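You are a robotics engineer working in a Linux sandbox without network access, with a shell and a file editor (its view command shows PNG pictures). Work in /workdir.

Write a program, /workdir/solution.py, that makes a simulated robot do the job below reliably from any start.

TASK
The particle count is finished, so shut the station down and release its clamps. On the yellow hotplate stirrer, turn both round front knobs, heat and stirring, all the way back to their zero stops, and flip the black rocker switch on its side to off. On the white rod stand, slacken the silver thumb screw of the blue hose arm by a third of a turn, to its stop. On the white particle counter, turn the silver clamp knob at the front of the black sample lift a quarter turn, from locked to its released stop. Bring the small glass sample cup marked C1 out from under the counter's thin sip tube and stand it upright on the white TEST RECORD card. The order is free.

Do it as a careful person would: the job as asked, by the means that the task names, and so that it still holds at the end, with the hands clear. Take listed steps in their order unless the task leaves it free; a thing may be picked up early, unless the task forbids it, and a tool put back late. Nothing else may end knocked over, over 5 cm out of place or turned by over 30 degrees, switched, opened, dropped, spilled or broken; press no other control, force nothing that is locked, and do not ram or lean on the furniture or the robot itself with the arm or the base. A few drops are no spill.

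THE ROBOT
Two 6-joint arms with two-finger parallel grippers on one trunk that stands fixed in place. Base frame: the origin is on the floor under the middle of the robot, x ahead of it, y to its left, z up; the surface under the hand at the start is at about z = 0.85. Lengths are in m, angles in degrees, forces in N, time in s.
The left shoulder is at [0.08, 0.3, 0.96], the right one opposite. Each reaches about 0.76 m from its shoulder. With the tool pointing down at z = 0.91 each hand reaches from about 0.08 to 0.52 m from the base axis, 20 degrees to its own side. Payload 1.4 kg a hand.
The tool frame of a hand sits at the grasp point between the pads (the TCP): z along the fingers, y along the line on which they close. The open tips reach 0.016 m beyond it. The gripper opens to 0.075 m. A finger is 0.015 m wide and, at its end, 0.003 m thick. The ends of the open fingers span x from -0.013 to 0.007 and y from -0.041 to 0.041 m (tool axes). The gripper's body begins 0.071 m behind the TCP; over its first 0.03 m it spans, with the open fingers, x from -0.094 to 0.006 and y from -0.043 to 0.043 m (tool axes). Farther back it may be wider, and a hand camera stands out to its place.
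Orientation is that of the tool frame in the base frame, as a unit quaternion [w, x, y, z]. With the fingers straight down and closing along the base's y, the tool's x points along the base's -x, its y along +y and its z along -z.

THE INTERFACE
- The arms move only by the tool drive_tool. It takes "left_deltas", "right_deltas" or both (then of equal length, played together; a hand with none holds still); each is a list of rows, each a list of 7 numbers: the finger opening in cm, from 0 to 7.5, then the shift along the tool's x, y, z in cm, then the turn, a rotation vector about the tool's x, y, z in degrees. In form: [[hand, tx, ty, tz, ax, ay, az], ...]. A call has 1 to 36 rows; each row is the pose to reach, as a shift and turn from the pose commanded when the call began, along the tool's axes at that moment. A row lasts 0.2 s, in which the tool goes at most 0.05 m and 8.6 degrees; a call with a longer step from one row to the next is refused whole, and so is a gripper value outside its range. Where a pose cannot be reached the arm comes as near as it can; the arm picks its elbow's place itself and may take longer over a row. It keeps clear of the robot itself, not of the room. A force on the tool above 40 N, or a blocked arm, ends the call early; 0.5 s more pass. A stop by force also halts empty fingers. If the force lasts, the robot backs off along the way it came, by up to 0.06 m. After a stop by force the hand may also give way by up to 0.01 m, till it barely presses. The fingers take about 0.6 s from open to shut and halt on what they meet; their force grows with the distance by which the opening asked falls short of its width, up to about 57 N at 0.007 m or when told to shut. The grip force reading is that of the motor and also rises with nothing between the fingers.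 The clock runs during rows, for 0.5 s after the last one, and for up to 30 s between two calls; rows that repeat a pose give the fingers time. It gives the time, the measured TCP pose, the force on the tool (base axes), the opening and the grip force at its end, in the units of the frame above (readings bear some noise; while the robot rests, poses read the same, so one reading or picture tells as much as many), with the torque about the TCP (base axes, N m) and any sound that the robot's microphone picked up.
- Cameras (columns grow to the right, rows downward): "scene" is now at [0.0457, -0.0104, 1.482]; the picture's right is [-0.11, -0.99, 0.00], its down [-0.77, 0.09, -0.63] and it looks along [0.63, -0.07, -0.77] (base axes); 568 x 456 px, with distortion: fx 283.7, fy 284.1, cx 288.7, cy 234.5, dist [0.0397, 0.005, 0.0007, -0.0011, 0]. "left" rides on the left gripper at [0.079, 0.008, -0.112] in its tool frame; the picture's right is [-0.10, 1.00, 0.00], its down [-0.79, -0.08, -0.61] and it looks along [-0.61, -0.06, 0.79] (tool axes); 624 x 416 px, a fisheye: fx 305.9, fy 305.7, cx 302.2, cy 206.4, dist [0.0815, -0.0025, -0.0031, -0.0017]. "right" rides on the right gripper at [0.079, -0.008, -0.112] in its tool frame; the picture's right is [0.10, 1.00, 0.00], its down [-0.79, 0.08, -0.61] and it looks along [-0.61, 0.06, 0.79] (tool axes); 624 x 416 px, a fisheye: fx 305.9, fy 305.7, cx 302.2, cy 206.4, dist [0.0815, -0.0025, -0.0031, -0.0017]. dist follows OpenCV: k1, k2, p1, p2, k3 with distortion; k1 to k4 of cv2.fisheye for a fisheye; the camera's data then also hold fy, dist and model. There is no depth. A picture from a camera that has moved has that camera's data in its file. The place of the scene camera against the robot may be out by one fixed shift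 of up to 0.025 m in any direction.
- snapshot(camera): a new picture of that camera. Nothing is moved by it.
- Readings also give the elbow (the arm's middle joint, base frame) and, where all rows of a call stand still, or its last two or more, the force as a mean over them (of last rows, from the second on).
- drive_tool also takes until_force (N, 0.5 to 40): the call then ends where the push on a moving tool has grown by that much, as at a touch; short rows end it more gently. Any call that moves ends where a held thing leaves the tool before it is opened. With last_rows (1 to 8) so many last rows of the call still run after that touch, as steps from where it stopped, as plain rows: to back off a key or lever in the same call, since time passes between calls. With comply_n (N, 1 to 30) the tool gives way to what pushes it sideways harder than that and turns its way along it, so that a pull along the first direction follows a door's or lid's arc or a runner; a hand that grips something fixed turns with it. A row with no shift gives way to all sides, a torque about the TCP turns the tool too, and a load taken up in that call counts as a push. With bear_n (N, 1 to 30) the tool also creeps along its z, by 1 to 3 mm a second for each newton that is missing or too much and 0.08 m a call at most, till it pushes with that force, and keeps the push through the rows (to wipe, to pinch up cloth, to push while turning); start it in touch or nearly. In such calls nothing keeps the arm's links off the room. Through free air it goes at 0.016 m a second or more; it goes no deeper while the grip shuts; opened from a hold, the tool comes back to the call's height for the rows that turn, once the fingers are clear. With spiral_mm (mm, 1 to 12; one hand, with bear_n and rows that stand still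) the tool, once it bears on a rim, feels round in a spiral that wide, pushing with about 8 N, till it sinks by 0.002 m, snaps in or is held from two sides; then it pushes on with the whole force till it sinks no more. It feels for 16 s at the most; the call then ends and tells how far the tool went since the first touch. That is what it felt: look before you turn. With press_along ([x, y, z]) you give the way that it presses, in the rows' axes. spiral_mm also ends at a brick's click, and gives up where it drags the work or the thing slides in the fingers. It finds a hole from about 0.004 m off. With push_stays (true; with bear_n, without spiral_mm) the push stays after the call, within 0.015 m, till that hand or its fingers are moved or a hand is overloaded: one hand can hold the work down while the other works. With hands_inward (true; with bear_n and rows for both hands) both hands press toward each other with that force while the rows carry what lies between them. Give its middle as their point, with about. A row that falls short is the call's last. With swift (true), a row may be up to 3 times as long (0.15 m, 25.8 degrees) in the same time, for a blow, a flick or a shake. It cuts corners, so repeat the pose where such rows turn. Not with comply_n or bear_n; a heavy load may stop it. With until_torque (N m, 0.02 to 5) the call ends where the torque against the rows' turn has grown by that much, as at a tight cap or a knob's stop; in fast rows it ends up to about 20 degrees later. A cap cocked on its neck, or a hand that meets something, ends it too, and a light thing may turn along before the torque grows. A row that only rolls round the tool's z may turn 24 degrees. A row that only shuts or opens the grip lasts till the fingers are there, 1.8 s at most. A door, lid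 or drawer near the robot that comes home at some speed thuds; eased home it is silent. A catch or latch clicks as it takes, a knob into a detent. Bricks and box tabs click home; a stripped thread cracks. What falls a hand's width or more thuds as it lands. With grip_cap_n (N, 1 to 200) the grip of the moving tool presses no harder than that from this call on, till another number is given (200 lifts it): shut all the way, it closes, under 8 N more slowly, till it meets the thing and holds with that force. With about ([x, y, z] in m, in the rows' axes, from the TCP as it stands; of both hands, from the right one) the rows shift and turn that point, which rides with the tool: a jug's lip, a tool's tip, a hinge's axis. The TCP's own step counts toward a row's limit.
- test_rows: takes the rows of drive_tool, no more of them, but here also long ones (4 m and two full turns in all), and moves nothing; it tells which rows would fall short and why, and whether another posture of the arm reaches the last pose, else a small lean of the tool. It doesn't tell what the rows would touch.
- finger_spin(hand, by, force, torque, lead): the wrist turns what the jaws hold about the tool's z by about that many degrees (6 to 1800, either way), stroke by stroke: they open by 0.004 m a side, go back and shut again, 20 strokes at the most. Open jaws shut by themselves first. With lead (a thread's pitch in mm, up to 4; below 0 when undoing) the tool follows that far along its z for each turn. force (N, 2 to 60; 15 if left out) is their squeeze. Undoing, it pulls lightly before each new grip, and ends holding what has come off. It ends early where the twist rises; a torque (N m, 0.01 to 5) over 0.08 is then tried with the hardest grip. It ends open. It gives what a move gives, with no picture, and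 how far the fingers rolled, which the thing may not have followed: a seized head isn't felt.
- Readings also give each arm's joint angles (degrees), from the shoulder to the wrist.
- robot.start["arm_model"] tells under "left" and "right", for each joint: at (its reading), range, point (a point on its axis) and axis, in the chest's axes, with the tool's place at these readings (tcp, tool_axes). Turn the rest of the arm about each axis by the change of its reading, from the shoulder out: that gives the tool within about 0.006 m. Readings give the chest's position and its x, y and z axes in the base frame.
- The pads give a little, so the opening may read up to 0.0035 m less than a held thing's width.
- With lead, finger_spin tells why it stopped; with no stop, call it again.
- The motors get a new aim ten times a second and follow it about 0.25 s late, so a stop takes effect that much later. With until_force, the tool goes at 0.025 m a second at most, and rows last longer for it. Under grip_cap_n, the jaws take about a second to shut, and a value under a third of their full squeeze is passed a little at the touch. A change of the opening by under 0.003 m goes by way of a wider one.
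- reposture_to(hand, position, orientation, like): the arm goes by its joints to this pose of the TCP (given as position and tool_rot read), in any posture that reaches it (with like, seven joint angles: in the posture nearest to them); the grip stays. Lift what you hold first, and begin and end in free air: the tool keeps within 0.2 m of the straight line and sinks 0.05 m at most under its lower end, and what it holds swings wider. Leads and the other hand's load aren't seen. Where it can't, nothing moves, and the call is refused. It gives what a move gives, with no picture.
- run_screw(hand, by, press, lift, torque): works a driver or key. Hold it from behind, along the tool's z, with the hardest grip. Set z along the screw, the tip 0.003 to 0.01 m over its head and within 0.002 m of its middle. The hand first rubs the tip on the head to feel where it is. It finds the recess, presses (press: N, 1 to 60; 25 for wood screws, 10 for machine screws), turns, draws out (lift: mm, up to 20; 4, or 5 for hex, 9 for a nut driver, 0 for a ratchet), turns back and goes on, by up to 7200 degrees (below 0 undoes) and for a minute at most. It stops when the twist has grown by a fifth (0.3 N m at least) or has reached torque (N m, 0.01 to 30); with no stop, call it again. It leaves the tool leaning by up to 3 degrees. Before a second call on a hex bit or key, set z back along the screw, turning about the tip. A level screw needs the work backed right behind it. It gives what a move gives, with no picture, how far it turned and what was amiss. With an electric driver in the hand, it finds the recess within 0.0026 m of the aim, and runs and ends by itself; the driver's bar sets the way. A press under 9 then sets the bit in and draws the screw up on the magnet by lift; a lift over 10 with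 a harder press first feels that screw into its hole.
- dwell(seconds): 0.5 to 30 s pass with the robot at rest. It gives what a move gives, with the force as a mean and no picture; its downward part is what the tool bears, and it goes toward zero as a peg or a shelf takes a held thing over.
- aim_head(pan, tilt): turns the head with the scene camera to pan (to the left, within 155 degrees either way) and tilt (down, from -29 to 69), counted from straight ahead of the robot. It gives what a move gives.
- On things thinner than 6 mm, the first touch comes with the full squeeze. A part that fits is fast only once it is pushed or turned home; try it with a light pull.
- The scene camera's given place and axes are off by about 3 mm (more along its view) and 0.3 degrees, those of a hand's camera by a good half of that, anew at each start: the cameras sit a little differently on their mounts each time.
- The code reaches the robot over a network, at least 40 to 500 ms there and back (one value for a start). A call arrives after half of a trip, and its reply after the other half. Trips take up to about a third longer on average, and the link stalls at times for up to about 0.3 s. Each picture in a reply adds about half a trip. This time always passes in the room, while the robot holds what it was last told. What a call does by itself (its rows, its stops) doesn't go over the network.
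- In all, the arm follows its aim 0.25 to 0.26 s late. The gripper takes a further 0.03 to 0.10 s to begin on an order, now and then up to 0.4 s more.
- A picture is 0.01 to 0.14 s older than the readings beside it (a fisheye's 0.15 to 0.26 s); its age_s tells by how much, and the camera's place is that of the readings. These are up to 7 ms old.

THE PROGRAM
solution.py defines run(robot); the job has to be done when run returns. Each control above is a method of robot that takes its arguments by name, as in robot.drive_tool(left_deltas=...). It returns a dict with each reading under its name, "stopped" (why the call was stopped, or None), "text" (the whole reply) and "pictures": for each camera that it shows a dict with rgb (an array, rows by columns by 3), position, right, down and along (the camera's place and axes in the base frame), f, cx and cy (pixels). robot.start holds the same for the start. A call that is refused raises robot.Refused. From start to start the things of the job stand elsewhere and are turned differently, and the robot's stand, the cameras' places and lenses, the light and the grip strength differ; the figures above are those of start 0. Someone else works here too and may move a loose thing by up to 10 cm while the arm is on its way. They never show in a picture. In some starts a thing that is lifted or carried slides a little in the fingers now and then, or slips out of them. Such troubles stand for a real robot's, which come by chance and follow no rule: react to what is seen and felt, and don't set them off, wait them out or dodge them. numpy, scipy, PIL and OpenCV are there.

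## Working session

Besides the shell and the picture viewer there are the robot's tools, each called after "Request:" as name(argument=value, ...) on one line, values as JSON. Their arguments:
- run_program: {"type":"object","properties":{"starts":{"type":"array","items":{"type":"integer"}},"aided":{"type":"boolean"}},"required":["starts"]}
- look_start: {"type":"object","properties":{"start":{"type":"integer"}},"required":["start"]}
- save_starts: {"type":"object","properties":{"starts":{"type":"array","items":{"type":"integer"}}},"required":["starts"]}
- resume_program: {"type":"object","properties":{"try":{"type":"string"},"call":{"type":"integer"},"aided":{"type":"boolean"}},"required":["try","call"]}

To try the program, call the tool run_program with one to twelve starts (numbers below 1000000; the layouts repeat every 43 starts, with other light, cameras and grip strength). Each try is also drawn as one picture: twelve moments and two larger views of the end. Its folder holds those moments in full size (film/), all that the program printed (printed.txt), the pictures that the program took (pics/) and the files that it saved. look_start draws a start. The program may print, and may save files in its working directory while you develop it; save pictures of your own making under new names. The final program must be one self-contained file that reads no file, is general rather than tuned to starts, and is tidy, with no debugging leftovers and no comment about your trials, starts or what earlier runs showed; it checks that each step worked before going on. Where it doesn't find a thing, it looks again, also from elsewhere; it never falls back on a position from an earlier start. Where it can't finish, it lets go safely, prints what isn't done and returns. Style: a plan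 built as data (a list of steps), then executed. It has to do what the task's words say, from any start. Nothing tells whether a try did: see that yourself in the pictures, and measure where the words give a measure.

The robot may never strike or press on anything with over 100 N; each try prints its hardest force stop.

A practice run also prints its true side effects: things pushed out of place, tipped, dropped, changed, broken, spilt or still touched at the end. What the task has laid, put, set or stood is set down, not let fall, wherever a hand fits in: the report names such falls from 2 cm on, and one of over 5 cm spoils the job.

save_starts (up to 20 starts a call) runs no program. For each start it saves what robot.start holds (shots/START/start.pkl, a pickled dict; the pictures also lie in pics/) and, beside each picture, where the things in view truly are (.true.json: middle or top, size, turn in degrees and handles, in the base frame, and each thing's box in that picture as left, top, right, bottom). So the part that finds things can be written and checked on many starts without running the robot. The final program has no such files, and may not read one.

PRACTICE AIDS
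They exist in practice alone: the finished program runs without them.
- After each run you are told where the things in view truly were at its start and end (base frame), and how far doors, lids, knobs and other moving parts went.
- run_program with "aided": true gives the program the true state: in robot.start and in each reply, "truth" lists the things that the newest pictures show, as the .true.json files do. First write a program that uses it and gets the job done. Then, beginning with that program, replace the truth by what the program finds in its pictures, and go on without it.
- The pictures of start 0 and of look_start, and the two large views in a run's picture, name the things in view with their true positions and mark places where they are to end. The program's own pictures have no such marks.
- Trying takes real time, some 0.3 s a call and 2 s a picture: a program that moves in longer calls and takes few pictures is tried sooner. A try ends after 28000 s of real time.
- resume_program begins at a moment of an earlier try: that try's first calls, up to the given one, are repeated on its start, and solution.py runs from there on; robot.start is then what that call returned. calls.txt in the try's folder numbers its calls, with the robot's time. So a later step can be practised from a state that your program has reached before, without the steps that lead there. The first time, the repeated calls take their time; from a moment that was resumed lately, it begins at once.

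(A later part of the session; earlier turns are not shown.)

Request:
run_program(starts=[216,223,231,237,239,246,224,220], aided=true)

```text
start 216: the program ran to its end; ended at 400 s after 206 calls; force stops 0; side effects: none; picture: runs/028_start216/film.png
truly, at the start (base frame, m): heat knob middle [0.558, -0.499, 0.901], turned to 120.0 degrees (shut 0.0, open 270.0); stirring knob middle [0.501, -0.561, 0.901], turned to 135.0 degrees (shut 0.0, open 270.0); stirrer power switch middle [0.697, -0.54, 0.902], turned to 13.0 degrees (shut -13.0, open 13.0); arm thumb screw middle [0.493, -0.717, 1.152], turned to 0.0 degrees (shut 0.0, open 120.0); lift clamp knob middle [0.141, -0.91, 0.902], turned to 0.0 degrees (shut 0.0, open 90.0); sample cup middle [0.209, -0.864, 0.892], turned -146.0 degrees; test record card middle [0.216, -0.66, 0.851], turned -62.0 degrees; sample lift middle [0.199, -0.909, 0.884], slid to -0.0 (shut 0.0, open 0.035); tube stand middle [0.535, -0.815, 1.21], turned -135.0 degrees; shift key middle [0.024, -1.012, 0.874], slid to -0.0 (shut 0.0, open 0.003); caps lock key middle [0.042, -1.02, 0.876], slid to -0.0 (shut 0.0, open 0.003); tote lid middle [0.332, -0.863, 0.539], turned -135.0 degrees
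truly, at the end (base frame, m): heat knob middle [0.558, -0.499, 0.901], turned to 0.0 degrees (shut 0.0, open 270.0); stirring knob middle [0.501, -0.561, 0.901], turned to 0.1 degrees (shut 0.0, open 270.0); stirrer power switch middle [0.698, -0.541, 0.902], turned to -10.4 degrees (shut -13.0, open 13.0); arm thumb screw middle [0.493, -0.716, 1.086], turned to 120.0 degrees (shut 0.0, open 120.0); lift clamp knob middle [0.141, -0.91, 0.902], turned to 90.0 degrees (shut 0.0, open 90.0); sample cup middle [0.216, -0.658, 0.87], turned -146.0 degrees; test record card middle [0.216, -0.661, 0.851], turned -62.0 degrees; blue hose arm middle [0.537, -0.714, 1.099], turned to 1.0 degrees (shut 0.0, open 110.0)
truly, parts that move: heat knob turns from 0 (shut) to 270 (open) degrees: 120 at the start, -0 to 120.7 on the way, 0 at the end; stirring knob turns from 0 (shut) to 270 (open) degrees: 135 at the start, -0 to 135 on the way, 0.1 at the end; stirrer power switch turns from -13 (shut) to 13 (open) degrees: 13 at the start, -10.5 to 13 on the way, -10.4 at the end; arm thumb screw turns from 0 (shut) to 120 (open) degrees: 0 at the start, 0 to 120 on the way, 120 at the end; lift clamp knob turns from 0 (shut) to 90 (open) degrees: 0 at the start, 0 to 90 on the way, 90 at the end; sample lift slides from 0 (shut) to 35 (open) mm: -0 at the start, -0 to -0 on the way, -0 at the end; shift key slides from 0 (shut) to 3 (open) mm: -0 at the start, -0 to -0 on the way, -0 at the end; caps lock key slides from 0 (shut) to 3 (open) mm: -0 at the start, -0 to -0 on the way, -0 at the end

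start 223: the program ran to its end; ended at 408 s after 250 calls; force stops 0; side effects: none; picture: runs/028_start223/film.png
truly, at the start (base frame, m): heat knob middle [0.548, -0.159, 0.901], turned to 120.0 degrees (shut 0.0, open 270.0); stirring knob middle [0.551, -0.243, 0.901], turned to 135.0 degrees (shut 0.0, open 270.0); stirrer power switch middle [0.675, -0.089, 0.902], turned to 13.0 degrees (shut -13.0, open 13.0); arm thumb screw middle [0.655, -0.358, 1.152], turned to 0.0 degrees (shut 0.0, open 120.0); lift clamp knob middle [0.543, -0.744, 0.902], turned to 0.0 degrees (shut 0.0, open 90.0); sample cup middle [0.59, -0.62, 0.892], turned 81.0 degrees; test record card middle [0.392, -0.496, 0.851], turned -87.0 degrees; hotplate stirrer middle [0.699, -0.194, 0.9], turned -87.0 degrees; tube stand middle [0.755, -0.398, 1.21], turned -90.0 degrees; big beaker middle [0.726, -0.184, 1.03], turned -38.0 degrees; blue hose arm middle [0.686, -0.325, 1.165], turned to 0.0 degrees (shut 0.0, open 110.0); sample lift middle [0.584, -0.702, 0.884], slid to -0.0 (shut 0.0, open 0.035)
truly, at the end (base frame, m): heat knob middle [0.548, -0.159, 0.901], turned to 0.0 degrees (shut 0.0, open 270.0); stirring knob middle [0.551, -0.243, 0.901], turned to 0.0 degrees (shut 0.0, open 270.0); stirrer power switch middle [0.676, -0.089, 0.902], turned to -10.6 degrees (shut -13.0, open 13.0); arm thumb screw middle [0.655, -0.358, 1.084], turned to 120.0 degrees (shut 0.0, open 120.0); lift clamp knob middle [0.543, -0.744, 0.902], turned to 90.0 degrees (shut 0.0, open 90.0); sample cup middle [0.394, -0.496, 0.87], turned 81.0 degrees; test record card middle [0.394, -0.497, 0.851], turned -87.0 degrees; blue hose arm middle [0.686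, -0.325, 1.097], turned to -0.0 degrees (shut 0.0, open 110.0)
truly, parts that move: heat knob turns from 0 (shut) to 270 (open) degrees: 120 at the start, -0 to 120.6 on the way, 0 at the end; stirring knob turns from 0 (shut) to 270 (open) degrees: 135 at the start, -0 to 135 on the way, 0 at the end; stirrer power switch turns from -13 (shut) to 13 (open) degrees: 13 at the start, -13 to 13 on the way, -10.6 at the end; arm thumb screw turns from 0 (shut) to 120 (open) degrees: 0 at the start, 0 to 120 on the way, 120 at the end; lift clamp knob turns from 0 (shut) to 90 (open) degrees: 0 at the start, 0 to 90 on the way, 90 at the end; blue hose arm turns from 0 (shut) to 110 (open) degrees: 0 at the start, 0 to 3.8 on the way, -0 at the end; sample lift slides from 0 (shut) to 35 (open) mm: -0 at the start, -0 to 1.6 on the way, -0 at the end; boss sleeve slides from -250 (shut) to 300 (open) mm: -0 at the start, -68.1 to -0 on the way, -68.1 at the end

start 231: the program ran to its end; ended at 458 s after 236 calls; force stops 0; side effects: none; picture: runs/028_start231/film.png
truly, at the start (base frame, m): heat knob middle [0.598, 0.191, 0.901], turned to 120.0 degrees (shut 0.0, open 270.0); stirring knob middle [0.601, 0.107, 0.901], turned to 135.0 degrees (shut 0.0, open 270.0); arm thumb screw middle [0.705, -0.008, 1.152], turned to 0.0 degrees (shut 0.0, open 120.0); sample cup middle [0.617, -0.336, 0.892], turned 86.0 degrees; test record card middle [0.468, -0.006, 0.851], turned 94.0 degrees; sample lift middle [0.634, -0.352, 0.884], slid to -0.0 (shut 0.0, open 0.035); control key middle [0.563, -0.542, 0.873], slid to -0.0 (shut 0.0, open 0.003); shift key middle [0.583, -0.549, 0.874], slid to -0.0 (shut 0.0, open 0.003); function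 key middle [0.566, -0.563, 0.873], slid to -0.0 (shut 0.0, open 0.003); caps lock key middle [0.601, -0.541, 0.876], slid to -0.0 (shut 0.0, open 0.003); tab key middle [0.62, -0.537, 0.878], slid to -0.0 (shut 0.0, open 0.003); system key middle [0.568, -0.582, 0.873], slid to -0.0 (shut 0.0, open 0.003); grave key middle [0.638, -0.53, 0.88], slid to -0.0 (shut 0.0, open 0.003); letter z key middle [0.587, -0.579, 0.874], slid to -0.0 (shut 0.0, open 0.003); letter a key middle [0.604, -0.567, 0.876], slid to -0.0 (shut 0.0, open 0.003); escape key middle [0.655, -0.527, 0.882], slid to -0.0 (shut 0.0, open 0.003)
truly, at the end (base frame, m): heat knob middle [0.598, 0.191, 0.901], turned to 0.0 degrees (shut 0.0, open 270.0); stirring knob middle [0.601, 0.107, 0.901], turned to 0.0 degrees (shut 0.0, open 270.0); arm thumb screw middle [0.706, -0.006, 1.081], turned to 120.0 degrees (shut 0.0, open 120.0); lift clamp knob middle [0.593, -0.394, 0.902], turned to 90.0 degrees (shut 0.0, open 90.0); sample cup middle [0.471, -0.006, 0.87], turned 87.0 degrees; test record card middle [0.471, -0.005, 0.851], turned 94.0 degrees; control key middle [0.563, -0.542, 0.873], slid to -0.0 (shut 0.0, open 0.003); function key middle [0.566, -0.563, 0.873], slid to -0.0 (shut 0.0, open 0.003); shift key middle [0.583, -0.549, 0.874], slid to -0.0 (shut 0.0, open 0.003); system key middle [0.568, -0.582, 0.873], slid to -0.0 (shut 0.0, open 0.003); sample lift middle [0.634, -0.352, 0.884], slid to -0.0 (shut 0.0, open 0.035); caps lock key middle [0.601, -0.541, 0.876], slid to -0.0 (shut 0.0, open 0.003); alt key middle [0.571, -0.6, 0.873], slid to -0.0 (shut 0.0, open 0.003); letter z key middle [0.587, -0.579, 0.874], slid to -0.0 (shut 0.0, open 0.003); letter a key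 middle [0.604, -0.567, 0.876], slid to -0.0 (shut 0.0, open 0.003); tab key middle [0.62, -0.537, 0.878], slid to -0.0 (shut 0.0, open 0.003)
truly, parts that move: heat knob turns from 0 (shut) to 270 (open) degrees: 120 at the start, -0 to 120 on the way, 0 at the end; stirring knob turns from 0 (shut) to 270 (open) degrees: 135 at the start, -0 to 135 on the way, 0 at the end; arm thumb screw turns from 0 (shut) to 120 (open) degrees: 0 at the start, 0 to 120 on the way, 120 at the end; sample lift slides from 0 (shut) to 35 (open) mm: -0 at the start, -0 to -0 on the way, -0 at the end; control key slides from 0 (shut) to 3 (open) mm: -0 at the start, -0 to -0 on the way, -0 at the end; shift key slides from 0 (shut) to 3 (open) mm: -0 at the start, -0 to -0 on the way, -0 at the end; function key slides from 0 (shut) to 3 (open) mm: -0 at the start, -0 to -0 on the way, -0 at the end; caps lock key slides from 0 (shut) to 3 (open) mm: -0 at the start, -0 to -0 on the way, -0 at the end

start 237: the program ran to its end; ended at 430 s after 256 calls; force stops 0; side effects: none; picture: runs/028_start237/film.png
truly, at the start (base frame, m): heat knob middle [0.648, 0.141, 0.901], turned to 120.0 degrees (shut 0.0, open 270.0); stirring knob middle [0.651, 0.057, 0.901], turned to 135.0 degrees (shut 0.0, open 270.0); arm thumb screw middle [0.755, -0.058, 1.152], turned to 0.0 degrees (shut 0.0, open 120.0); lift clamp knob middle [0.643, -0.444, 0.902], turned to 0.0 degrees (shut 0.0, open 90.0); sample cup middle [0.668, -0.383, 0.892], turned 65.0 degrees; test record card middle [0.534, -0.269, 0.851], turned -143.0 degrees; sample lift middle [0.684, -0.402, 0.884], slid to -0.0 (shut 0.0, open 0.035); control key middle [0.613, -0.592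, 0.873], slid to -0.0 (shut 0.0, open 0.003); shift key middle [0.633, -0.599, 0.874], slid to -0.0 (shut 0.0, open 0.003); function key middle [0.616, -0.613, 0.873], slid to -0.0 (shut 0.0, open 0.003); caps lock key middle [0.651, -0.591, 0.876], slid to -0.0 (shut 0.0, open 0.003); tab key middle [0.67, -0.587, 0.878], slid to -0.0 (shut 0.0, open 0.003); system key middle [0.618, -0.632, 0.873], slid to -0.0 (shut 0.0, open 0.003); grave key middle [0.688, -0.58, 0.88], slid to -0.0 (shut 0.0, open 0.003); letter z key middle [0.637, -0.629, 0.874], slid to -0.0 (shut 0.0, open 0.003); letter a key middle [0.654, -0.617, 0.876], slid to -0.0 (shut 0.0, open 0.003)
truly, at the end (base frame, m): heat knob middle [0.648, 0.141, 0.901], turned to 0.0 degrees (shut 0.0, open 270.0); stirring knob middle [0.651, 0.057, 0.901], turned to 0.0 degrees (shut 0.0, open 270.0); arm thumb screw middle [0.757, -0.056, 1.08], turned to 120.0 degrees (shut 0.0, open 120.0); lift clamp knob middle [0.643, -0.444, 0.902], turned to 90.0 degrees (shut 0.0, open 90.0); sample cup middle [0.533, -0.27, 0.87], turned 66.0 degrees; test record card middle [0.538, -0.268, 0.851], turned -143.0 degrees
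truly, parts that move: heat knob turns from 0 (shut) to 270 (open) degrees: 120 at the start, -0 to 120 on the way, 0 at the end; stirring knob turns from 0 (shut) to 270 (open) degrees: 135 at the start, -0 to 135 on the way, 0 at the end; arm thumb screw turns from 0 (shut) to 120 (open) degrees: 0 at the start, 0 to 120 on the way, 120 at the end; lift clamp knob turns from 0 (shut) to 90 (open) degrees: 0 at the start, 0 to 90 on the way, 90 at the end; sample lift slides from 0 (shut) to 35 (open) mm: -0 at the start, -0 to -0 on the way, -0 at the end; control key slides from 0 (shut) to 3 (open) mm: -0 at the start, -0 to -0 on the way, -0 at the end; shift key slides from 0 (shut) to 3 (open) mm: -0 at the start, -0 to -0 on the way, -0 at the end; function key slides from 0 (shut) to 3 (open) mm: -0 at the start, -0 to -0 on the way, -0 at the end

start 239: the program ran to its end; ended at 414 s after 246 calls; force stops 0; side effects: none; picture: runs/028_start239/film.png
truly, at the start (base frame, m): heat knob middle [0.548, 0.341, 0.901], turned to 120.0 degrees (shut 0.0, open 270.0); stirring knob middle [0.551, 0.257, 0.901], turned to 135.0 degrees (shut 0.0, open 270.0); stirrer power switch middle [0.675, 0.411, 0.902], turned to 13.0 degrees (shut -13.0, open 13.0); arm thumb screw middle [0.655, 0.142, 1.152], turned to 0.0 degrees (shut 0.0, open 120.0); lift clamp knob middle [0.543, -0.244, 0.902], turned to 0.0 degrees (shut 0.0, open 90.0); sample cup middle [0.587, -0.182, 0.892], turned 13.0 degrees; test record card middle [0.479, 0.128, 0.851], turned 8.0 degrees; function key middle [0.516, -0.413, 0.873], slid to -0.0 (shut 0.0, open 0.003); system key middle [0.518, -0.432, 0.873], slid to -0.0 (shut 0.0, open 0.003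); letter z key middle [0.537, -0.429, 0.874], slid to -0.0 (shut 0.0, open 0.003); alt key middle [0.521, -0.45, 0.873], slid to -0.0 (shut 0.0, open 0.003); letter x key middle [0.539, -0.448, 0.874], slid to -0.0 (shut 0.0, open 0.003); sample lift middle [0.584, -0.202, 0.884], slid to -0.0 (shut 0.0, open 0.035); letter c key middle [0.542, -0.467, 0.874], slid to -0.0 (shut 0.0, open 0.003); letter d key middle [0.559, -0.455, 0.876], slid to -0.0 (shut 0.0, open 0.003); letter e key middle [0.577, -0.448, 0.878], slid to -0.0 (shut 0.0, open 0.003)
truly, at the end (base frame, m): heat knob middle [0.548, 0.341, 0.901], turned to 0.0 degrees (shut 0.0, open 270.0); stirring knob middle [0.551, 0.257, 0.901], turned to 0.0 degrees (shut 0.0, open 270.0); arm thumb screw middle [0.654, 0.142, 1.084], turned to 120.0 degrees (shut 0.0, open 120.0); lift clamp knob middle [0.543, -0.244, 0.902], turned to 90.0 degrees (shut 0.0, open 90.0); sample cup middle [0.479, 0.131, 0.87], turned 11.0 degrees; test record card middle [0.48, 0.129, 0.851], turned 8.0 degrees; control key middle [0.513, -0.392, 0.873], slid to -0.0 (shut 0.0, open 0.003); function key middle [0.516, -0.413, 0.873], slid to -0.0 (shut 0.0, open 0.003); system key middle [0.518, -0.432, 0.873], slid to -0.0 (shut 0.0, open 0.003); alt key middle [0.521, -0.45, 0.873], slid to -0.0 (shut 0.0, open 0.003); shift key middle [0.533, -0.399, 0.874], slid to -0.0 (shut 0.0, open 0.003); letter z key middle [0.537, -0.429, 0.874], slid to -0.0 (shut 0.0, open 0.003); letter x key middle [0.539, -0.448, 0.874], slid to -0.0 (shut 0.0, open 0.003); caps lock key middle [0.551, -0.391, 0.876], slid to -0.0 (shut 0.0, open 0.003); letter c key middle [0.542, -0.467, 0.874], slid to -0.0 (shut 0.0, open 0.003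); letter a key middle [0.554, -0.417, 0.876], slid to -0.0 (shut 0.0, open 0.003)
truly, parts that move: heat knob turns from 0 (shut) to 270 (open) degrees: 120 at the start, -0 to 120.2 on the way, 0 at the end; stirring knob turns from 0 (shut) to 270 (open) degrees: 135 at the start, -0 to 135 on the way, 0 at the end; stirrer power switch turns from -13 (shut) to 13 (open) degrees: 13 at the start, -13 to 13 on the way, -13 at the end; arm thumb screw turns from 0 (shut) to 120 (open) degrees: 0 at the start, 0 to 120 on the way, 120 at the end; lift clamp knob turns from 0 (shut) to 90 (open) degrees: 0 at the start, 0 to 90 on the way, 90 at the end; function key slides from 0 (shut) to 3 (open) mm: -0 at the start, -0 to -0 on the way, -0 at the end; system key slides from 0 (shut) to 3 (open) mm: -0 at the start, -0 to -0 on the way, -0 at the end; letter z key slides from 0 (shut) to 3 (open) mm: -0 at the start, -0 to -0 on the way, -0 at the end

start 246: the program ran to its end; ended at 376 s after 217 calls; force stops 0; side effects: none; picture: runs/028_start246/film.png
truly, at the start (base frame, m): heat knob middle [0.598, 0.191, 0.901], turned to 120.0 degrees (shut 0.0, open 270.0); stirring knob middle [0.601, 0.107, 0.901], turned to 135.0 degrees (shut 0.0, open 270.0); arm thumb screw middle [0.705, -0.008, 1.152], turned to 0.0 degrees (shut 0.0, open 120.0); lift clamp knob middle [0.593, -0.394, 0.902], turned to 0.0 degrees (shut 0.0, open 90.0); sample cup middle [0.606, -0.334, 0.892], turned 90.0 degrees; test record card middle [0.505, -0.067, 0.851], turned 86.0 degrees; sample lift middle [0.634, -0.352, 0.884], slid to -0.0 (shut 0.0, open 0.035); control key middle [0.563, -0.542, 0.873], slid to -0.0 (shut 0.0, open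 0.003); shift key middle [0.583, -0.549, 0.874], slid to -0.0 (shut 0.0, open 0.003); function key middle [0.566, -0.563, 0.873], slid to -0.0 (shut 0.0, open 0.003); caps lock key middle [0.601, -0.541, 0.876], slid to -0.0 (shut 0.0, open 0.003); tab key middle [0.62, -0.537, 0.878], slid to -0.0 (shut 0.0, open 0.003); system key middle [0.568, -0.582, 0.873], slid to -0.0 (shut 0.0, open 0.003); grave key middle [0.638, -0.53, 0.88], slid to -0.0 (shut 0.0, open 0.003); letter z key middle [0.587, -0.579, 0.874], slid to -0.0 (shut 0.0, open 0.003); letter a key middle [0.604, -0.567, 0.876], slid to -0.0 (shut 0.0, open 0.003)
truly, at the end (base frame, m): heat knob middle [0.598, 0.191, 0.901], turned to 0.1 degrees (shut 0.0, open 270.0); stirring knob middle [0.601, 0.107, 0.901], turned to 0.0 degrees (shut 0.0, open 270.0); stirrer power switch middle [0.726, 0.261, 0.902], turned to -13.0 degrees (shut -13.0, open 13.0); arm thumb screw middle [0.705, -0.008, 1.084], turned to 120.0 degrees (shut 0.0, open 120.0); lift clamp knob middle [0.593, -0.394, 0.902], turned to 90.0 degrees (shut 0.0, open 90.0); sample cup middle [0.505, -0.066, 0.87], turned 91.0 degrees; test record card middle [0.506, -0.067, 0.851], turned 86.0 degrees; control key middle [0.563, -0.542, 0.873], slid to -0.0 (shut 0.0, open 0.003); function key middle [0.566, -0.563, 0.873], slid to -0.0 (shut 0.0, open 0.003); shift key middle [0.583, -0.549, 0.874], slid to -0.0 (shut 0.0, open 0.003); system key middle [0.568, -0.582, 0.873], slid to -0.0 (shut 0.0, open 0.003); sample lift middle [0.634, -0.352, 0.884], slid to -0.0 (shut 0.0, open 0.035); caps lock key middle [0.601, -0.541, 0.876], slid to -0.0 (shut 0.0, open 0.003); alt key middle [0.571, -0.6, 0.873], slid to -0.0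 (shut 0.0, open 0.003); letter z key middle [0.587, -0.579, 0.874], slid to -0.0 (shut 0.0, open 0.003); letter a key middle [0.604, -0.567, 0.876], slid to -0.0 (shut 0.0, open 0.003)
truly, parts that move: heat knob turns from 0 (shut) to 270 (open) degrees: 120 at the start, -0 to 120 on the way, 0.1 at the end; stirring knob turns from 0 (shut) to 270 (open) degrees: 135 at the start, -0 to 135 on the way, 0 at the end; arm thumb screw turns from 0 (shut) to 120 (open) degrees: 0 at the start, 0 to 120 on the way, 120 at the end; lift clamp knob turns from 0 (shut) to 90 (open) degrees: 0 at the start, 0 to 90 on the way, 90 at the end; sample lift slides from 0 (shut) to 35 (open) mm: -0 at the start, -0 to -0 on the way, -0 at the end; control key slides from 0 (shut) to 3 (open) mm: -0 at the start, -0 to -0 on the way, -0 at the end; shift key slides from 0 (shut) to 3 (open) mm: -0 at the start, -0 to -0 on the way, -0 at the end; function key slides from 0 (shut) to 3 (open) mm: -0 at the start, -0 to -0 on the way, -0 at the end

start 224: the program ran to its end; ended at 408 s after 241 calls; force stops 0; side effects: none; picture: runs/028_start224/film.png
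truly, at the start (base frame, m): heat knob middle [0.598, 0.191, 0.901], turned to 120.0 degrees (shut 0.0, open 270.0); stirring knob middle [0.601, 0.107, 0.901], turned to 135.0 degrees (shut 0.0, open 270.0); arm thumb screw middle [0.705, -0.008, 1.152], turned to 0.0 degrees (shut 0.0, open 120.0); lift clamp knob middle [0.593, -0.394, 0.902], turned to 0.0 degrees (shut 0.0, open 90.0); sample cup middle [0.639, -0.311, 0.892], turned -44.0 degrees; test record card middle [0.466, -0.193, 0.851], turned 111.0 degrees; sample lift middle [0.634, -0.352, 0.884], slid to -0.0 (shut 0.0, open 0.035); control key middle [0.563, -0.542, 0.873], slid to -0.0 (shut 0.0, open 0.003); shift key middle [0.583, -0.549, 0.874], slid to -0.0 (shut 0.0, open 0.003); function key middle [0.566, -0.563, 0.873], slid to -0.0 (shut 0.0, open 0.003); caps lock key middle [0.601, -0.541, 0.876], slid to -0.0 (shut 0.0, open 0.003); tab key middle [0.62, -0.537, 0.878], slid to -0.0 (shut 0.0, open 0.003); system key middle [0.568, -0.582, 0.873], slid to -0.0 (shut 0.0, open 0.003); grave key middle [0.638, -0.53, 0.88], slid to -0.0 (shut 0.0, open 0.003); letter z key middle [0.587, -0.579, 0.874], slid to -0.0 (shut 0.0, open 0.003); letter a key middle [0.604, -0.567, 0.876], slid to -0.0 (shut 0.0, open 0.003)
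truly, at the end (base frame, m): heat knob middle [0.598, 0.191, 0.901], turned to 0.0 degrees (shut 0.0, open 270.0); stirring knob middle [0.601, 0.107, 0.901], turned to 0.1 degrees (shut 0.0, open 270.0); arm thumb screw middle [0.706, -0.008, 1.083], turned to 120.0 degrees (shut 0.0, open 120.0); lift clamp knob middle [0.593, -0.394, 0.902], turned to 90.0 degrees (shut 0.0, open 90.0); sample cup middle [0.464, -0.192, 0.87], turned -44.0 degrees; test record card middle [0.467, -0.192, 0.851], turned 111.0 degrees; control key middle [0.563, -0.542, 0.873], slid to -0.0 (shut 0.0, open 0.003); function key middle [0.566, -0.563, 0.873], slid to -0.0 (shut 0.0, open 0.003); shift key middle [0.583, -0.549, 0.874], slid to -0.0 (shut 0.0, open 0.003); system key middle [0.568, -0.582, 0.873], slid to -0.0 (shut 0.0, open 0.003); sample lift middle [0.634, -0.352, 0.884], slid to -0.0 (shut 0.0, open 0.035); caps lock key middle [0.601, -0.541, 0.876], slid to -0.0 (shut 0.0, open 0.003); alt key middle [0.571, -0.6, 0.873], slid to -0.0 (shut 0.0, open 0.003); letter z key middle [0.587, -0.579, 0.874], slid to -0.0 (shut 0.0, open 0.003); letter a key middle [0.604, -0.567, 0.876], slid to -0.0 (shut 0.0, open 0.003); tab key middle [0.62, -0.537, 0.878], slid to -0.0 (shut 0.0, open 0.003)
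truly, parts that move: heat knob turns from 0 (shut) to 270 (open) degrees: 120 at the start, -0 to 120 on the way, 0 at the end; stirring knob turns from 0 (shut) to 270 (open) degrees: 135 at the start, -0 to 135 on the way, 0.1 at the end; arm thumb screw turns from 0 (shut) to 120 (open) degrees: 0 at the start, 0 to 120 on the way, 120 at the end; lift clamp knob turns from 0 (shut) to 90 (open) degrees: 0 at the start, 0 to 90 on the way, 90 at the end; sample lift slides from 0 (shut) to 35 (open) mm: -0 at the start, -0 to -0 on the way, -0 at the end; control key slides from 0 (shut) to 3 (open) mm: -0 at the start, -0 to -0 on the way, -0 at the end; shift key slides from 0 (shut) to 3 (open) mm: -0 at the start, -0 to -0 on the way, -0 at the end; function key slides from 0 (shut) to 3 (open) mm: -0 at the start, -0 to -0 on the way, -0 at the end

start 220: the program ran to its end; ended at 374 s after 207 calls; force stops 0; side effects: none; picture: runs/028_start220/film.png
truly, at the start (base frame, m): heat knob middle [0.648, 0.241, 0.901], turned to 120.0 degrees (shut 0.0, open 270.0); stirring knob middle [0.651, 0.157, 0.901], turned to 135.0 degrees (shut 0.0, open 270.0); arm thumb screw middle [0.755, 0.042, 1.152], turned to 0.0 degrees (shut 0.0, open 120.0); lift clamp knob middle [0.643, -0.344, 0.902], turned to 0.0 degrees (shut 0.0, open 90.0); sample cup middle [0.662, -0.251, 0.892], turned -137.0 degrees; test record card middle [0.567, -0.137, 0.851], turned -174.0 degrees; sample lift middle [0.684, -0.302, 0.884], slid to -0.0 (shut 0.0, open 0.035); control key middle [0.613, -0.492, 0.873], slid to -0.0 (shut 0.0, open 0.003); function key middle [0.616, -0.513, 0.873], slid to -0.0 (shut 0.0, open 0.003); shift key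 middle [0.633, -0.499, 0.874], slid to -0.0 (shut 0.0, open 0.003); caps lock key middle [0.651, -0.491, 0.876], slid to -0.0 (shut 0.0, open 0.003); system key middle [0.618, -0.532, 0.873], slid to -0.0 (shut 0.0, open 0.003); tab key middle [0.67, -0.487, 0.878], slid to -0.0 (shut 0.0, open 0.003); letter z key middle [0.637, -0.529, 0.874], slid to -0.0 (shut 0.0, open 0.003); alt key middle [0.621, -0.55, 0.873], slid to -0.0 (shut 0.0, open 0.003); letter a key middle [0.654, -0.517, 0.876], slid to -0.0 (shut 0.0, open 0.003)
truly, at the end (base frame, m): heat knob middle [0.648, 0.241, 0.901], turned to 0.0 degrees (shut 0.0, open 270.0); stirring knob middle [0.651, 0.157, 0.901], turned to 0.0 degrees (shut 0.0, open 270.0); stirrer power switch middle [0.776, 0.311, 0.902], turned to -13.0 degrees (shut -13.0, open 13.0); arm thumb screw middle [0.755, 0.042, 1.086], turned to 119.9 degrees (shut 0.0, open 120.0); lift clamp knob middle [0.643, -0.344, 0.902], turned to 90.0 degrees (shut 0.0, open 90.0); sample cup middle [0.567, -0.134, 0.87], turned -137.0 degrees; test record card middle [0.567, -0.137, 0.851], turned -174.0 degrees; control key middle [0.613, -0.492, 0.873], slid to -0.0 (shut 0.0, open 0.003); function key middle [0.616, -0.513, 0.873], slid to -0.0 (shut 0.0, open 0.003); system key middle [0.618, -0.532, 0.873], slid to -0.0 (shut 0.0, open 0.003); shift key middle [0.633, -0.499, 0.874], slid to -0.0 (shut 0.0, open 0.003); alt key middle [0.621, -0.55, 0.873], slid to -0.0 (shut 0.0, open 0.003)
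truly, parts that move: heat knob turns from 0 (shut) to 270 (open) degrees: 120 at the start, -0 to 120 on the way, 0 at the end; stirring knob turns from 0 (shut) to 270 (open) degrees: 135 at the start, -0 to 135 on the way, 0 at the end; arm thumb screw turns from 0 (shut) to 120 (open) degrees: 0 at the start, 0 to 120 on the way, 119.9 at the end; lift clamp knob turns from 0 (shut) to 90 (open) degrees: 0 at the start, 0 to 90 on the way, 90 at the end; sample lift slides from 0 (shut) to 35 (open) mm: -0 at the start, -0 to -0 on the way, -0 at the end; control key slides from 0 (shut) to 3 (open) mm: -0 at the start, -0 to -0 on the way, -0 at the end; function key slides from 0 (shut) to 3 (open) mm: -0 at the start, -0 to -0 on the way, -0 at the end; shift key slides from 0 (shut) to 3 (open) mm: -0 at the start, -0 to -0 on the way, -0 at the end
```

```bash
cd /workdir; python dev/sm.py runs/028_*
```

```text
== runs/028_start216 switch [(1, 13.0), (61, 7.0), (62, 5.7), (77, -10.2), (85, -9.0), (91, -10.5)]
   9:ptr 120.3; 24: heat 132.9 T; 27:ptr -2.2; 30:ptr 133.9; 44: stirring 146.9 T; 47:ptr 0.3; [50 hotplate BAD 0.32] 63:tap T(5.7); 69:tap F(6.3); 79:tap T(-10.2); 87:tap T(-8.9); 93:tap T(-10.4); 97:lit F; 136: thumb screw 133.0 T; [145 card BAD 0.08] 145:on F [ 177.5 -103.3 24.3]; 145:haul r card; 180:on T [-1.9 0.3 1.2]; 194: clamp 104.7 F; 197:star 90.5; 203:on T [-1.5 2. 0.8];
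   worst settle lags [(6.2, 70), (4.4, 80), (4.2, 52)] trims [6, 4, 2, 2]
== runs/028_start220 switch [(12, 13.0), (55, 8.4), (56, 7.6), (65, 6.3), (66, 5.3), (71, -13.0)]
   9:ptr 120.6; 25: heat 133.8 T; 28:ptr -0.6; 31:ptr 134.3; 44: stirring 147.5 T; 47:ptr 1.3; [50 hotplate BAD 0.23] 57:tap T(7.6); 67:tap T(5.3); 73:tap T(-13.0); 80:tap T(-13.0); 84:lit F; 121: thumb screw 132.2 T; [131 card BAD 0.10] 131:on F [-80.1 125.2 25.5]; 131:haul r card; 166:on T [-0.3 -4.9 0.8]; 179: clamp 84.7 F; 182:star 86.7; 195: clamp 23.8 F; 198:star 90.3; 204:on T [-0.5 -4.4 0.9];
   worst settle lags [(5.3, 58), (2.9, 142), (2.9, 35)] trims [4, 3, 2, 1]
== runs/028_start223 switch [(1, 13.0), (60, 2.7), (66, -5.5), (67, -7.2), (72, -13.0), (91, -12.1), (96, -13.0), (115, -10.6)]
   9:ptr 121.7; 24: heat 134.5 T; 27:ptr -0.3; 30:ptr 133.7; 43: stirring 147.2 T; 46:ptr 0.8; 62:tap F(2.7); 68:tap T(-7.2); 74:tap F(-12.4); 85:tap F(-12.8); 91:tap F(-12.1); 98:tap F(-12.5); 105:tap F(-12.4); 115:tap F(-10.6); 120:lit F; 161: thumb screw 132.8 T; [170 card BAD 0.13] 170:on F [133.6 194.4 24.2]; 170:haul r card; 206:on T [0.3 0. 2.2]; 219: clamp 69.1 F; 222:star 68.3; 238: clamp 36.3 F; 241:star 89.7; 247:on T [-1.8 1.5 2.1];
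   worst settle lags [(5.4, 17), (3.1, 226), (3.1, 210)] trims [5, 4, 2, 2]
== runs/028_start224 switch [(12, 13.0), (52, 11.5), (53, -13.0)]
   9:ptr 119.6; 23: heat 133.2 T; 26:ptr 0.6; 29:ptr 131.8; 42: stirring 145.3 T; 45:ptr 3.7; [48 hotplate BAD 0.16] 55:tap T(-13.0); 61:tap T(-13.0); 68:tap T(-13.0); 74:tap T(-13.0); 78:lit F; 119: thumb screw 134.2 F; 135: thumb screw 23.5 T; [144 card BAD 0.09] 144:on F [-173.6 -120.2 23.6]; 144:haul r detour; 166:on F [-145.2 -91.6 23.9]; 166:haul r card; 199:on T [1.8 3.2 0.8]; 212: clamp 84.9 F; 215:star 86.5; 229: clamp 23.5 T; 232:star 90.2; 238:on T [2.8 3.1 0.3];
   worst settle lags [(3.5, 49), (3.0, 62), (1.8, 178)] trims [1, 1, 1, 1]
== runs/028_start231 switch [(12, 13.0), (57, -13.0), (59, -12.1), (65, -13.0)]
   9:ptr 118.7; 24: heat 131.8 T; 27:ptr 0.2; 30:ptr 133.7; 45: stirring 147.8 F; 48:ptr 3.1; 59:tap F(-12.1); 67:tap F(-13.0); 77:tap F(-13.0); 84:tap T(-13.0); 92:tap F(-13.0); 101:tap F(-13.0); 107:tap T(-13.0); 111:lit F; 151: thumb screw 133.4 T; [160 card BAD 0.09] 160:on F [-340.3 -122.3 22.8]; 160:haul r card; 193:on T [-2.3 0.6 1. ]; 208: clamp 84.5 F; 211:star 85.2; 224: clamp 24.0 F; 227:star 90.2; 233:on T [-0.5 0.3 0.8];
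   worst settle lags [(6.2, 93), (4.8, 68), (4.2, 38)] trims [4, 3, 2, 2]
== runs/028_start237 switch [(12, 13.0), (70, 12.1), (77, 0.2), (78, -0.8), (83, -13.0)]
   9:ptr 120.9; 24: heat 134.5 T; 27:ptr -0.1; 30:ptr 135.0; 43: stirring 119.3 F; 46:ptr 12.9; 59: stirring 26.3 T; 62:ptr 0.7; [65 hotplate BAD 0.17] 72:tap T(12.0); 79:tap T(-0.8); 85:tap T(-13.0); 91:tap T(-13.0); 95:lit F; 
   110 TROUBLE the fingers missed the thumb screw @ slacken_screw>turn_dial
   149: thumb screw 44.7 F; 165: thumb screw 88.0 T; [174 card BAD 0.07] 174:on F [-40.9 171.5 24.3]; 174:haul r card; 215:on T [ 4.1 -1.9 1.6]; 228: clamp 85.1 F; 231:star 86.1; 244: clamp 23.0 T; 247:star 90.2; 253:on T [ 3.5 -3.6 2.2];
   worst settle lags [(37.3, 107), (14.8, 191), (6.5, 121)] trims [6, 2, 2, 2]
== runs/028_start239 switch [(1, 13.0), (57, -13.0)]
   9:ptr 121.3; 23: heat 134.3 T; 26:ptr -0.8; 29:ptr 133.6; 43: stirring 146.8 T; 46:ptr 1.3; 59:tap F(-13.0); 67:tap T(-13.0); 74:tap T(-12.9); 80:tap T(-12.9); 86:tap T(-13.0); 90:lit F; 128: thumb screw 132.2 T; [138 card BAD 0.07] 138:on F [ 67.6 -323.8 22.3]; 138:haul r detour; 163:on F [ 35.9 -278.1 22.7]; 163:haul r card; 201:on T [-1.2 -0.4 0.5]; 216: clamp 85.3 F; 219:star 86.5; 233: clamp 23.6 T; 236:star 89.8; 243:on T [-1.5 -0.5 0.9];
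   worst settle lags [(5.5, 149), (4.2, 175), (3.8, 177)] trims [3, 2, 2, 1]
== runs/028_start246 switch [(12, 13.0), (60, 10.5), (61, -13.0)]
   9:ptr 117.0; 26: heat 129.9 T; 29:ptr 2.8; 32:ptr 133.4; 46: stirring 146.8 T; 49:ptr 3.5; [52 hotplate BAD 0.14] 63:tap T(-13.0); 70:tap T(-13.0); 77:tap F(-13.0); 83:tap T(-13.0); 90:tap T(-13.0); 94:lit F; [100 stand BAD 0.13] 132: thumb screw 131.8 T; [142 card BAD 0.09] 142:on F [-256.1 -123.5 23.3]; 142:haul r card; 176:on T [0.2 0.4 2.1]; 189: clamp 85.0 F; 192:star 85.0; 205: clamp 23.7 F; 208:star 89.8; 214:on T [1.6 1.2 1.9];
   worst settle lags [(4.3, 36), (4.0, 13), (3.7, 53)] trims [3, 2, 2, 1]
```

```bash
cd /workdir && cat > dev/seg.sh <<'EOF'
awk -v b=$2 -v c=$3 '($1+0>=b && $1+0<=c) || (on && /trimmed/) {print; on=1; next} {on=0}' $1/printed.txt | sed 's/  */ /g; s/\[ /[/g; s/slacken_screw>//; s/switch_off>//; s/zero_knob>//; s/move_cup>//' | cut -c1-${4:-140}
EOF
sh dev/seg.sh runs/028_start237 96 150; sh dev/seg.sh runs/028_start237 186 196
```

```text
 96 180.2 l rn_dial>prepared>inspect>use>park>travel lag [0.3 0.4 4.9] rot [-0.3 -0.9 0.2] el 127 op 74.6 F [1.4, 0.2, 0.8] z 1.0631
 97 185.7 r >turn_dial>prepared>inspect>go_to>travel lag [-4.3 6.7 -1.7] rot [-0.6 0.2 -0.1] el 54 op 74.6 F [-6.5, -1.9, -2.4] z 1.1756
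 99 FIT right stand ok 0.43 83 m2 3.7 step [19.2 -15.5 -21.8 -1.6 2.2 -1.9] n 1 0.7s
 99 RES plan_stroke right 135 lean 20 0.8s
100 191.6 r acken_screw>turn_dial>reach>go_to>travel lag [1.1 0.5 0.1] rot [-0.4 0.3 -0.4] el 71 op 47.0 F [0.6, -0.5, 2.2] z 1.1282
102 FIT right stand ok 0.53 114 m2 4.7 step [8.4 4.9 3.1 -0.8 0.8 1.1] n 1 0.8s
103 195.3 r acken_screw>turn_dial>reach>settle>glide lag [-0.6 -1.6 2.2] rot [0.1 -0.6 0.4] el 45 op 47.0 F [-8.0, -3.0, -0.4] z 1.1434
105 FIT right stand ok 0.41 87 m2 1.4 step [1.5 -0.9 -0.5 -0.4 0. -0.3] n 1 0.4s
106 198.2 r acken_screw>turn_dial>reach>settle>glide lag [0.8 0.1 0.7] rot [0. -0. -0.] el 37 op 47.0 F [0.0, -0.4, 0.4] z 1.1442
107 199.7 r acken_screw>turn_dial>reach>settle>glide lag [7.2 3.7 -37.3] rot [1.6 2.7 -2.6] el 14 op 47.0 F [5.8, 3.5, -2.9] z 1.1101
 trimmed x2 [-5.5 -1. -2. ]
110 205.7 r turn_dial>squeeze lag [0.2 -0.4 0.9] rot [-0.2 0.1 0.1] el 22 op 0.0 F [-0.7, -0.1, 0.1] z 1.1479
110 TROUBLE the fingers missed the thumb screw @ turn_dial
112 208.6 r turn_dial>let_go lag [-0.2 -0.2 -0.1] rot [0. 0. 0.2] el 25 op 23.9 F [-4.0, -2.0, -2.4] z 1.1489
113 210.4 r turn_dial>let_go lag [-5.3 -2.9 13.9] rot [-0.7 -1.1 1.6] el 69 op 23.9 F [-0.2, -0.7, -0.8] z 1.1445
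113 RES plan_stroke right 45 lean 30 0.6s
114 214.6 r acken_screw>turn_dial>reach>go_to>travel lag [5.2 1.4 -13.1] rot [-1.1 1.5 -0.6] el 81 op 47.2 F [2.1, 1.0, 1.7] z 1.1005
116 FIT right stand ok 0.64 137 m2 1.7 step [0.1 -1.3 2.5 -0.4 -0.3 -0.5] n 1 0.5s
117 218.2 r acken_screw>turn_dial>reach>settle>glide lag [-1.6 0. 2.3] rot [0.1 -0.2 -0.2] el 59 op 47.2 F [-7.8, -2.6, 0.0] z 1.1395
119 FIT right stand ok 0.60 122 m2 0.7 step [0.5 -0.4 0.2 -0.1 0. -0.3] n 1 0.4s
120 221.0 r acken_screw>turn_dial>reach>settle>glide lag [0.8 0.5 0.6] rot [0.1 -0.3 -0.2] el 53 op 47.2 F [-7.4, -2.3, -0.2] z 1.1419
121 222.7 r acken_screw>turn_dial>reach>settle>glide lag [-0.7 -1.3 6.5] rot [0.5 -0.3 0.1] el 36 op 47.2 F [-6.8, -2.7, 1.7] z 1.1569
 trimmed x1 [0.4 1.2 -2.1]
123 226.8 r turn_dial>squeeze lag [0.7 -1. -2.3] rot [-0.1 0.2 0.1] el 37 op 24.5 F [-3.0, -1.0, 0.2] z 1.1460
124 229.4 r turn_dial lag [1.4 -0.8 -2.6] rot [0.3 0.3 0.2] el 36 op 24.4 F [-6.5, -1.8, -2.8] z 1.1486
125 230.5 r rew>turn_dial>lower_until_it_rests>glide lag [0.5 -1.2 -0.7] rot [0.2 0.3 0.1] el 38 op 24.4 F [6.4, 2.8, -1.0] z 1.1475
126 231.5 r rew>turn_dial>lower_until_it_rests>glide lag [0.3 -0.9 -0.1] rot [0.2 0.3 0.1] el 38 op 24.4 F [6.7, 2.8, 0.4] z 1.1451
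127 232.5 r rew>turn_dial>lower_until_it_rests>glide lag [0.4 -1.2 -0.7] rot [0. 0.3 0. ] el 40 op 24.4 F [6.0, 3.0, 0.2] z 1.1415
128 233.6 r rew>turn_dial>lower_until_it_rests>glide lag [0. -1.3 -1. ] rot [0.1 0.2 -0. ] el 41 op 24.4 F [6.0, 2.3, -0.2] z 1.1382
129 234.6 r rew>turn_dial>lower_until_it_rests>glide lag [0.1 -1.3 -1.5] rot [-0.2 0.3 0.1] el 42 op 24.4 F [5.8, 2.1, -0.7] z 1.1347
130 235.7 r rew>turn_dial>lower_until_it_rests>glide lag [-0. -1.4 0.7] rot [-0.1 0.1 0.1] el 42 op 24.4 F [4.9, 2.2, 0.6] z 1.1339
131 236.7 r rew>turn_dial>lower_until_it_rests>glide lag [-0. -1.3 1.2] rot [-0.2 0.1 0.1] el 43 op 24.4 F [3.2, 2.1, 0.0] z 1.1314
132 237.8 r rew>turn_dial>lower_until_it_rests>glide lag [-0.3 -1.4 1.1] rot [-0.3 0. 0.2] el 44 op 24.4 F [5.9, 2.9, 0.5] z 1.1283
133 238.8 r rew>turn_dial>lower_until_it_rests>glide lag [-0.3 -1.6 1.2] rot [-0.4 0.1 0.1] el 44 op 24.4 F [4.3, 1.4, -0.1] z 1.1254
134 239.9 r rew>turn_dial>lower_until_it_rests>glide lag [-0.6 -1.3 2.1] rot [-0.4 0.1 0.1] el 45 op 24.4 F [5.2, 1.9, 1.5] z 1.1233
135 240.9 r rew>turn_dial>lower_until_it_rests>glide lag [-0.6 -1.6 2. ] rot [-0.6 0.1 0.1] el 46 op 24.4 F [3.8, 2.5, 0.4] z 1.1202
136 241.9 r rew>turn_dial>lower_until_it_rests>glide lag [-0.9 -1.9 3. ] rot [-0.6 0.1 0.1] el 47 op 24.4 F [11.2, 3.6, 1.3] z 1.1182
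137 243.0 r rew>turn_dial>lower_until_it_rests>glide lag [-1. -1.6 0.9] rot [-0.7 0.1 0.1] el 48 op 24.4 F [3.0, 0.5, 0.2] z 1.1131
138 244.0 r rew>turn_dial>lower_until_it_rests>glide lag [-0.9 -1.5 3.1] rot [-0.6 0.2 0.2] el 48 op 24.4 F [0.1, 1.1, 0.9] z 1.1123
139 245.1 r rew>turn_dial>lower_until_it_rests>glide lag [-1.2 -1.5 -0.6] rot [-0.7 0.1 0.1] el 49 op 24.4 F [0.1, 0.1, 1.6] z 1.1056
140 246.1 r rew>turn_dial>lower_until_it_rests>glide lag [-0.3 -1.2 -0.8] rot [-0.6 0.1 0.1] el 49 op 24.4 F [-1.3, -0.3, 0.9] z 1.1024
141 247.1 r rew>turn_dial>lower_until_it_rests>glide lag [0.2 -0.5 -5. ] rot [-0.7 -0.1 0.1] el 50 op 24.4 F [-1.7, -0.3, 1.2] z 1.0952
142 248.2 r rew>turn_dial>lower_until_it_rests>glide lag [0.1 -0.7 -5.5] rot [-0.7 -0.1 0.1] el 51 op 24.4 F [-2.0, -0.9, 2.0] z 1.0917
143 249.2 r rew>turn_dial>lower_until_it_rests>glide lag [0.2 -0.7 -5. ] rot [-0.7 -0.1 0.1] el 51 op 24.4 F [-2.3, -0.9, 0.7] z 1.0892
144 250.3 r rew>turn_dial>lower_until_it_rests>glide lag [0.1 -0.8 -5.1] rot [-0.7 -0.1 0.1] el 52 op 24.4 F [-3.6, -0.2, 2.0] z 1.0861
145 251.3 r rew>turn_dial>lower_until_it_rests>glide lag [0.2 -0.5 -4.6] rot [-0.7 -0.1 0.1] el 52 op 24.4 F [-1.9, -0.8, 0.7] z 1.0836
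146 252.3 r rew>turn_dial>lower_until_it_rests>glide lag [0.3 -0.5 -2.5] rot [-0.5 -0.1 0. ] el 52 op 24.4 F [-1.2, -0.2, 1.9] z 1.0827
148 255.2 r turn_dial>let_go lag [0. -0.2 0.3] rot [-0. -0. -0.] el 52 op 47.1 F [2.7, 1.3, 0.6] z 1.0836
149 257.1 r turn_dial>let_go lag [0.5 -0.4 -3.8] rot [-0.3 0.2 0.2] el 85 op 47.1 F [10.2, 3.8, -1.6] z 1.0715
149 RES turn_dial thumb screw 44.7 False 2.1s
150 261.3 r inspect>go_to>travel lag [0.3 0.1 1.5] rot [-0.2 -0.1 -0.1] el 51 op 75.2 F [-2.2, -2.9, -3.2] z 1.1128
189 329.4 r haul_cup>squeeze lag [1.3 2. -0.1] rot [-0.8 -0.2 -0.4] el 70 op 55.9 F [-11.6, 1.8, 4.9] z 0.9001
190 330.5 r haul_cup>carry_cup>settle>glide lag [-0.3 0. -1.5] rot [0.1 0.1 -0. ] el 70 op 55.9 F [-13.3, 2.5, 1.2] z 0.9006
191 332.7 r haul_cup>carry_cup>settle>glide lag [1.1 -2.7 -14.8] rot [1.2 0.7 0.7] el 98 op 55.9 F [3.9, -1.5, -2.3] z 0.8872
 trimmed x2 [1.2 -0.8 -0.2]
194 337.9 r haul_cup>carry_cup>settle>glide lag [-0.4 -0.1 1.2] rot [-0. 0.2 -0.6] el 116 op 55.9 F [4.0, -0.4, -1.1] z 0.9036
196 FIT right card ok 0.61 134 m2 0.2 step [1.8 -0. 0.5 -0.2 0.1 -0.2] n 1 0.7s
196 FIT right card ok 0.61 134 m2 0.1 step [-0. -0. 0.5 -0.2 0.1 -0. ] n 1 0.5s
```

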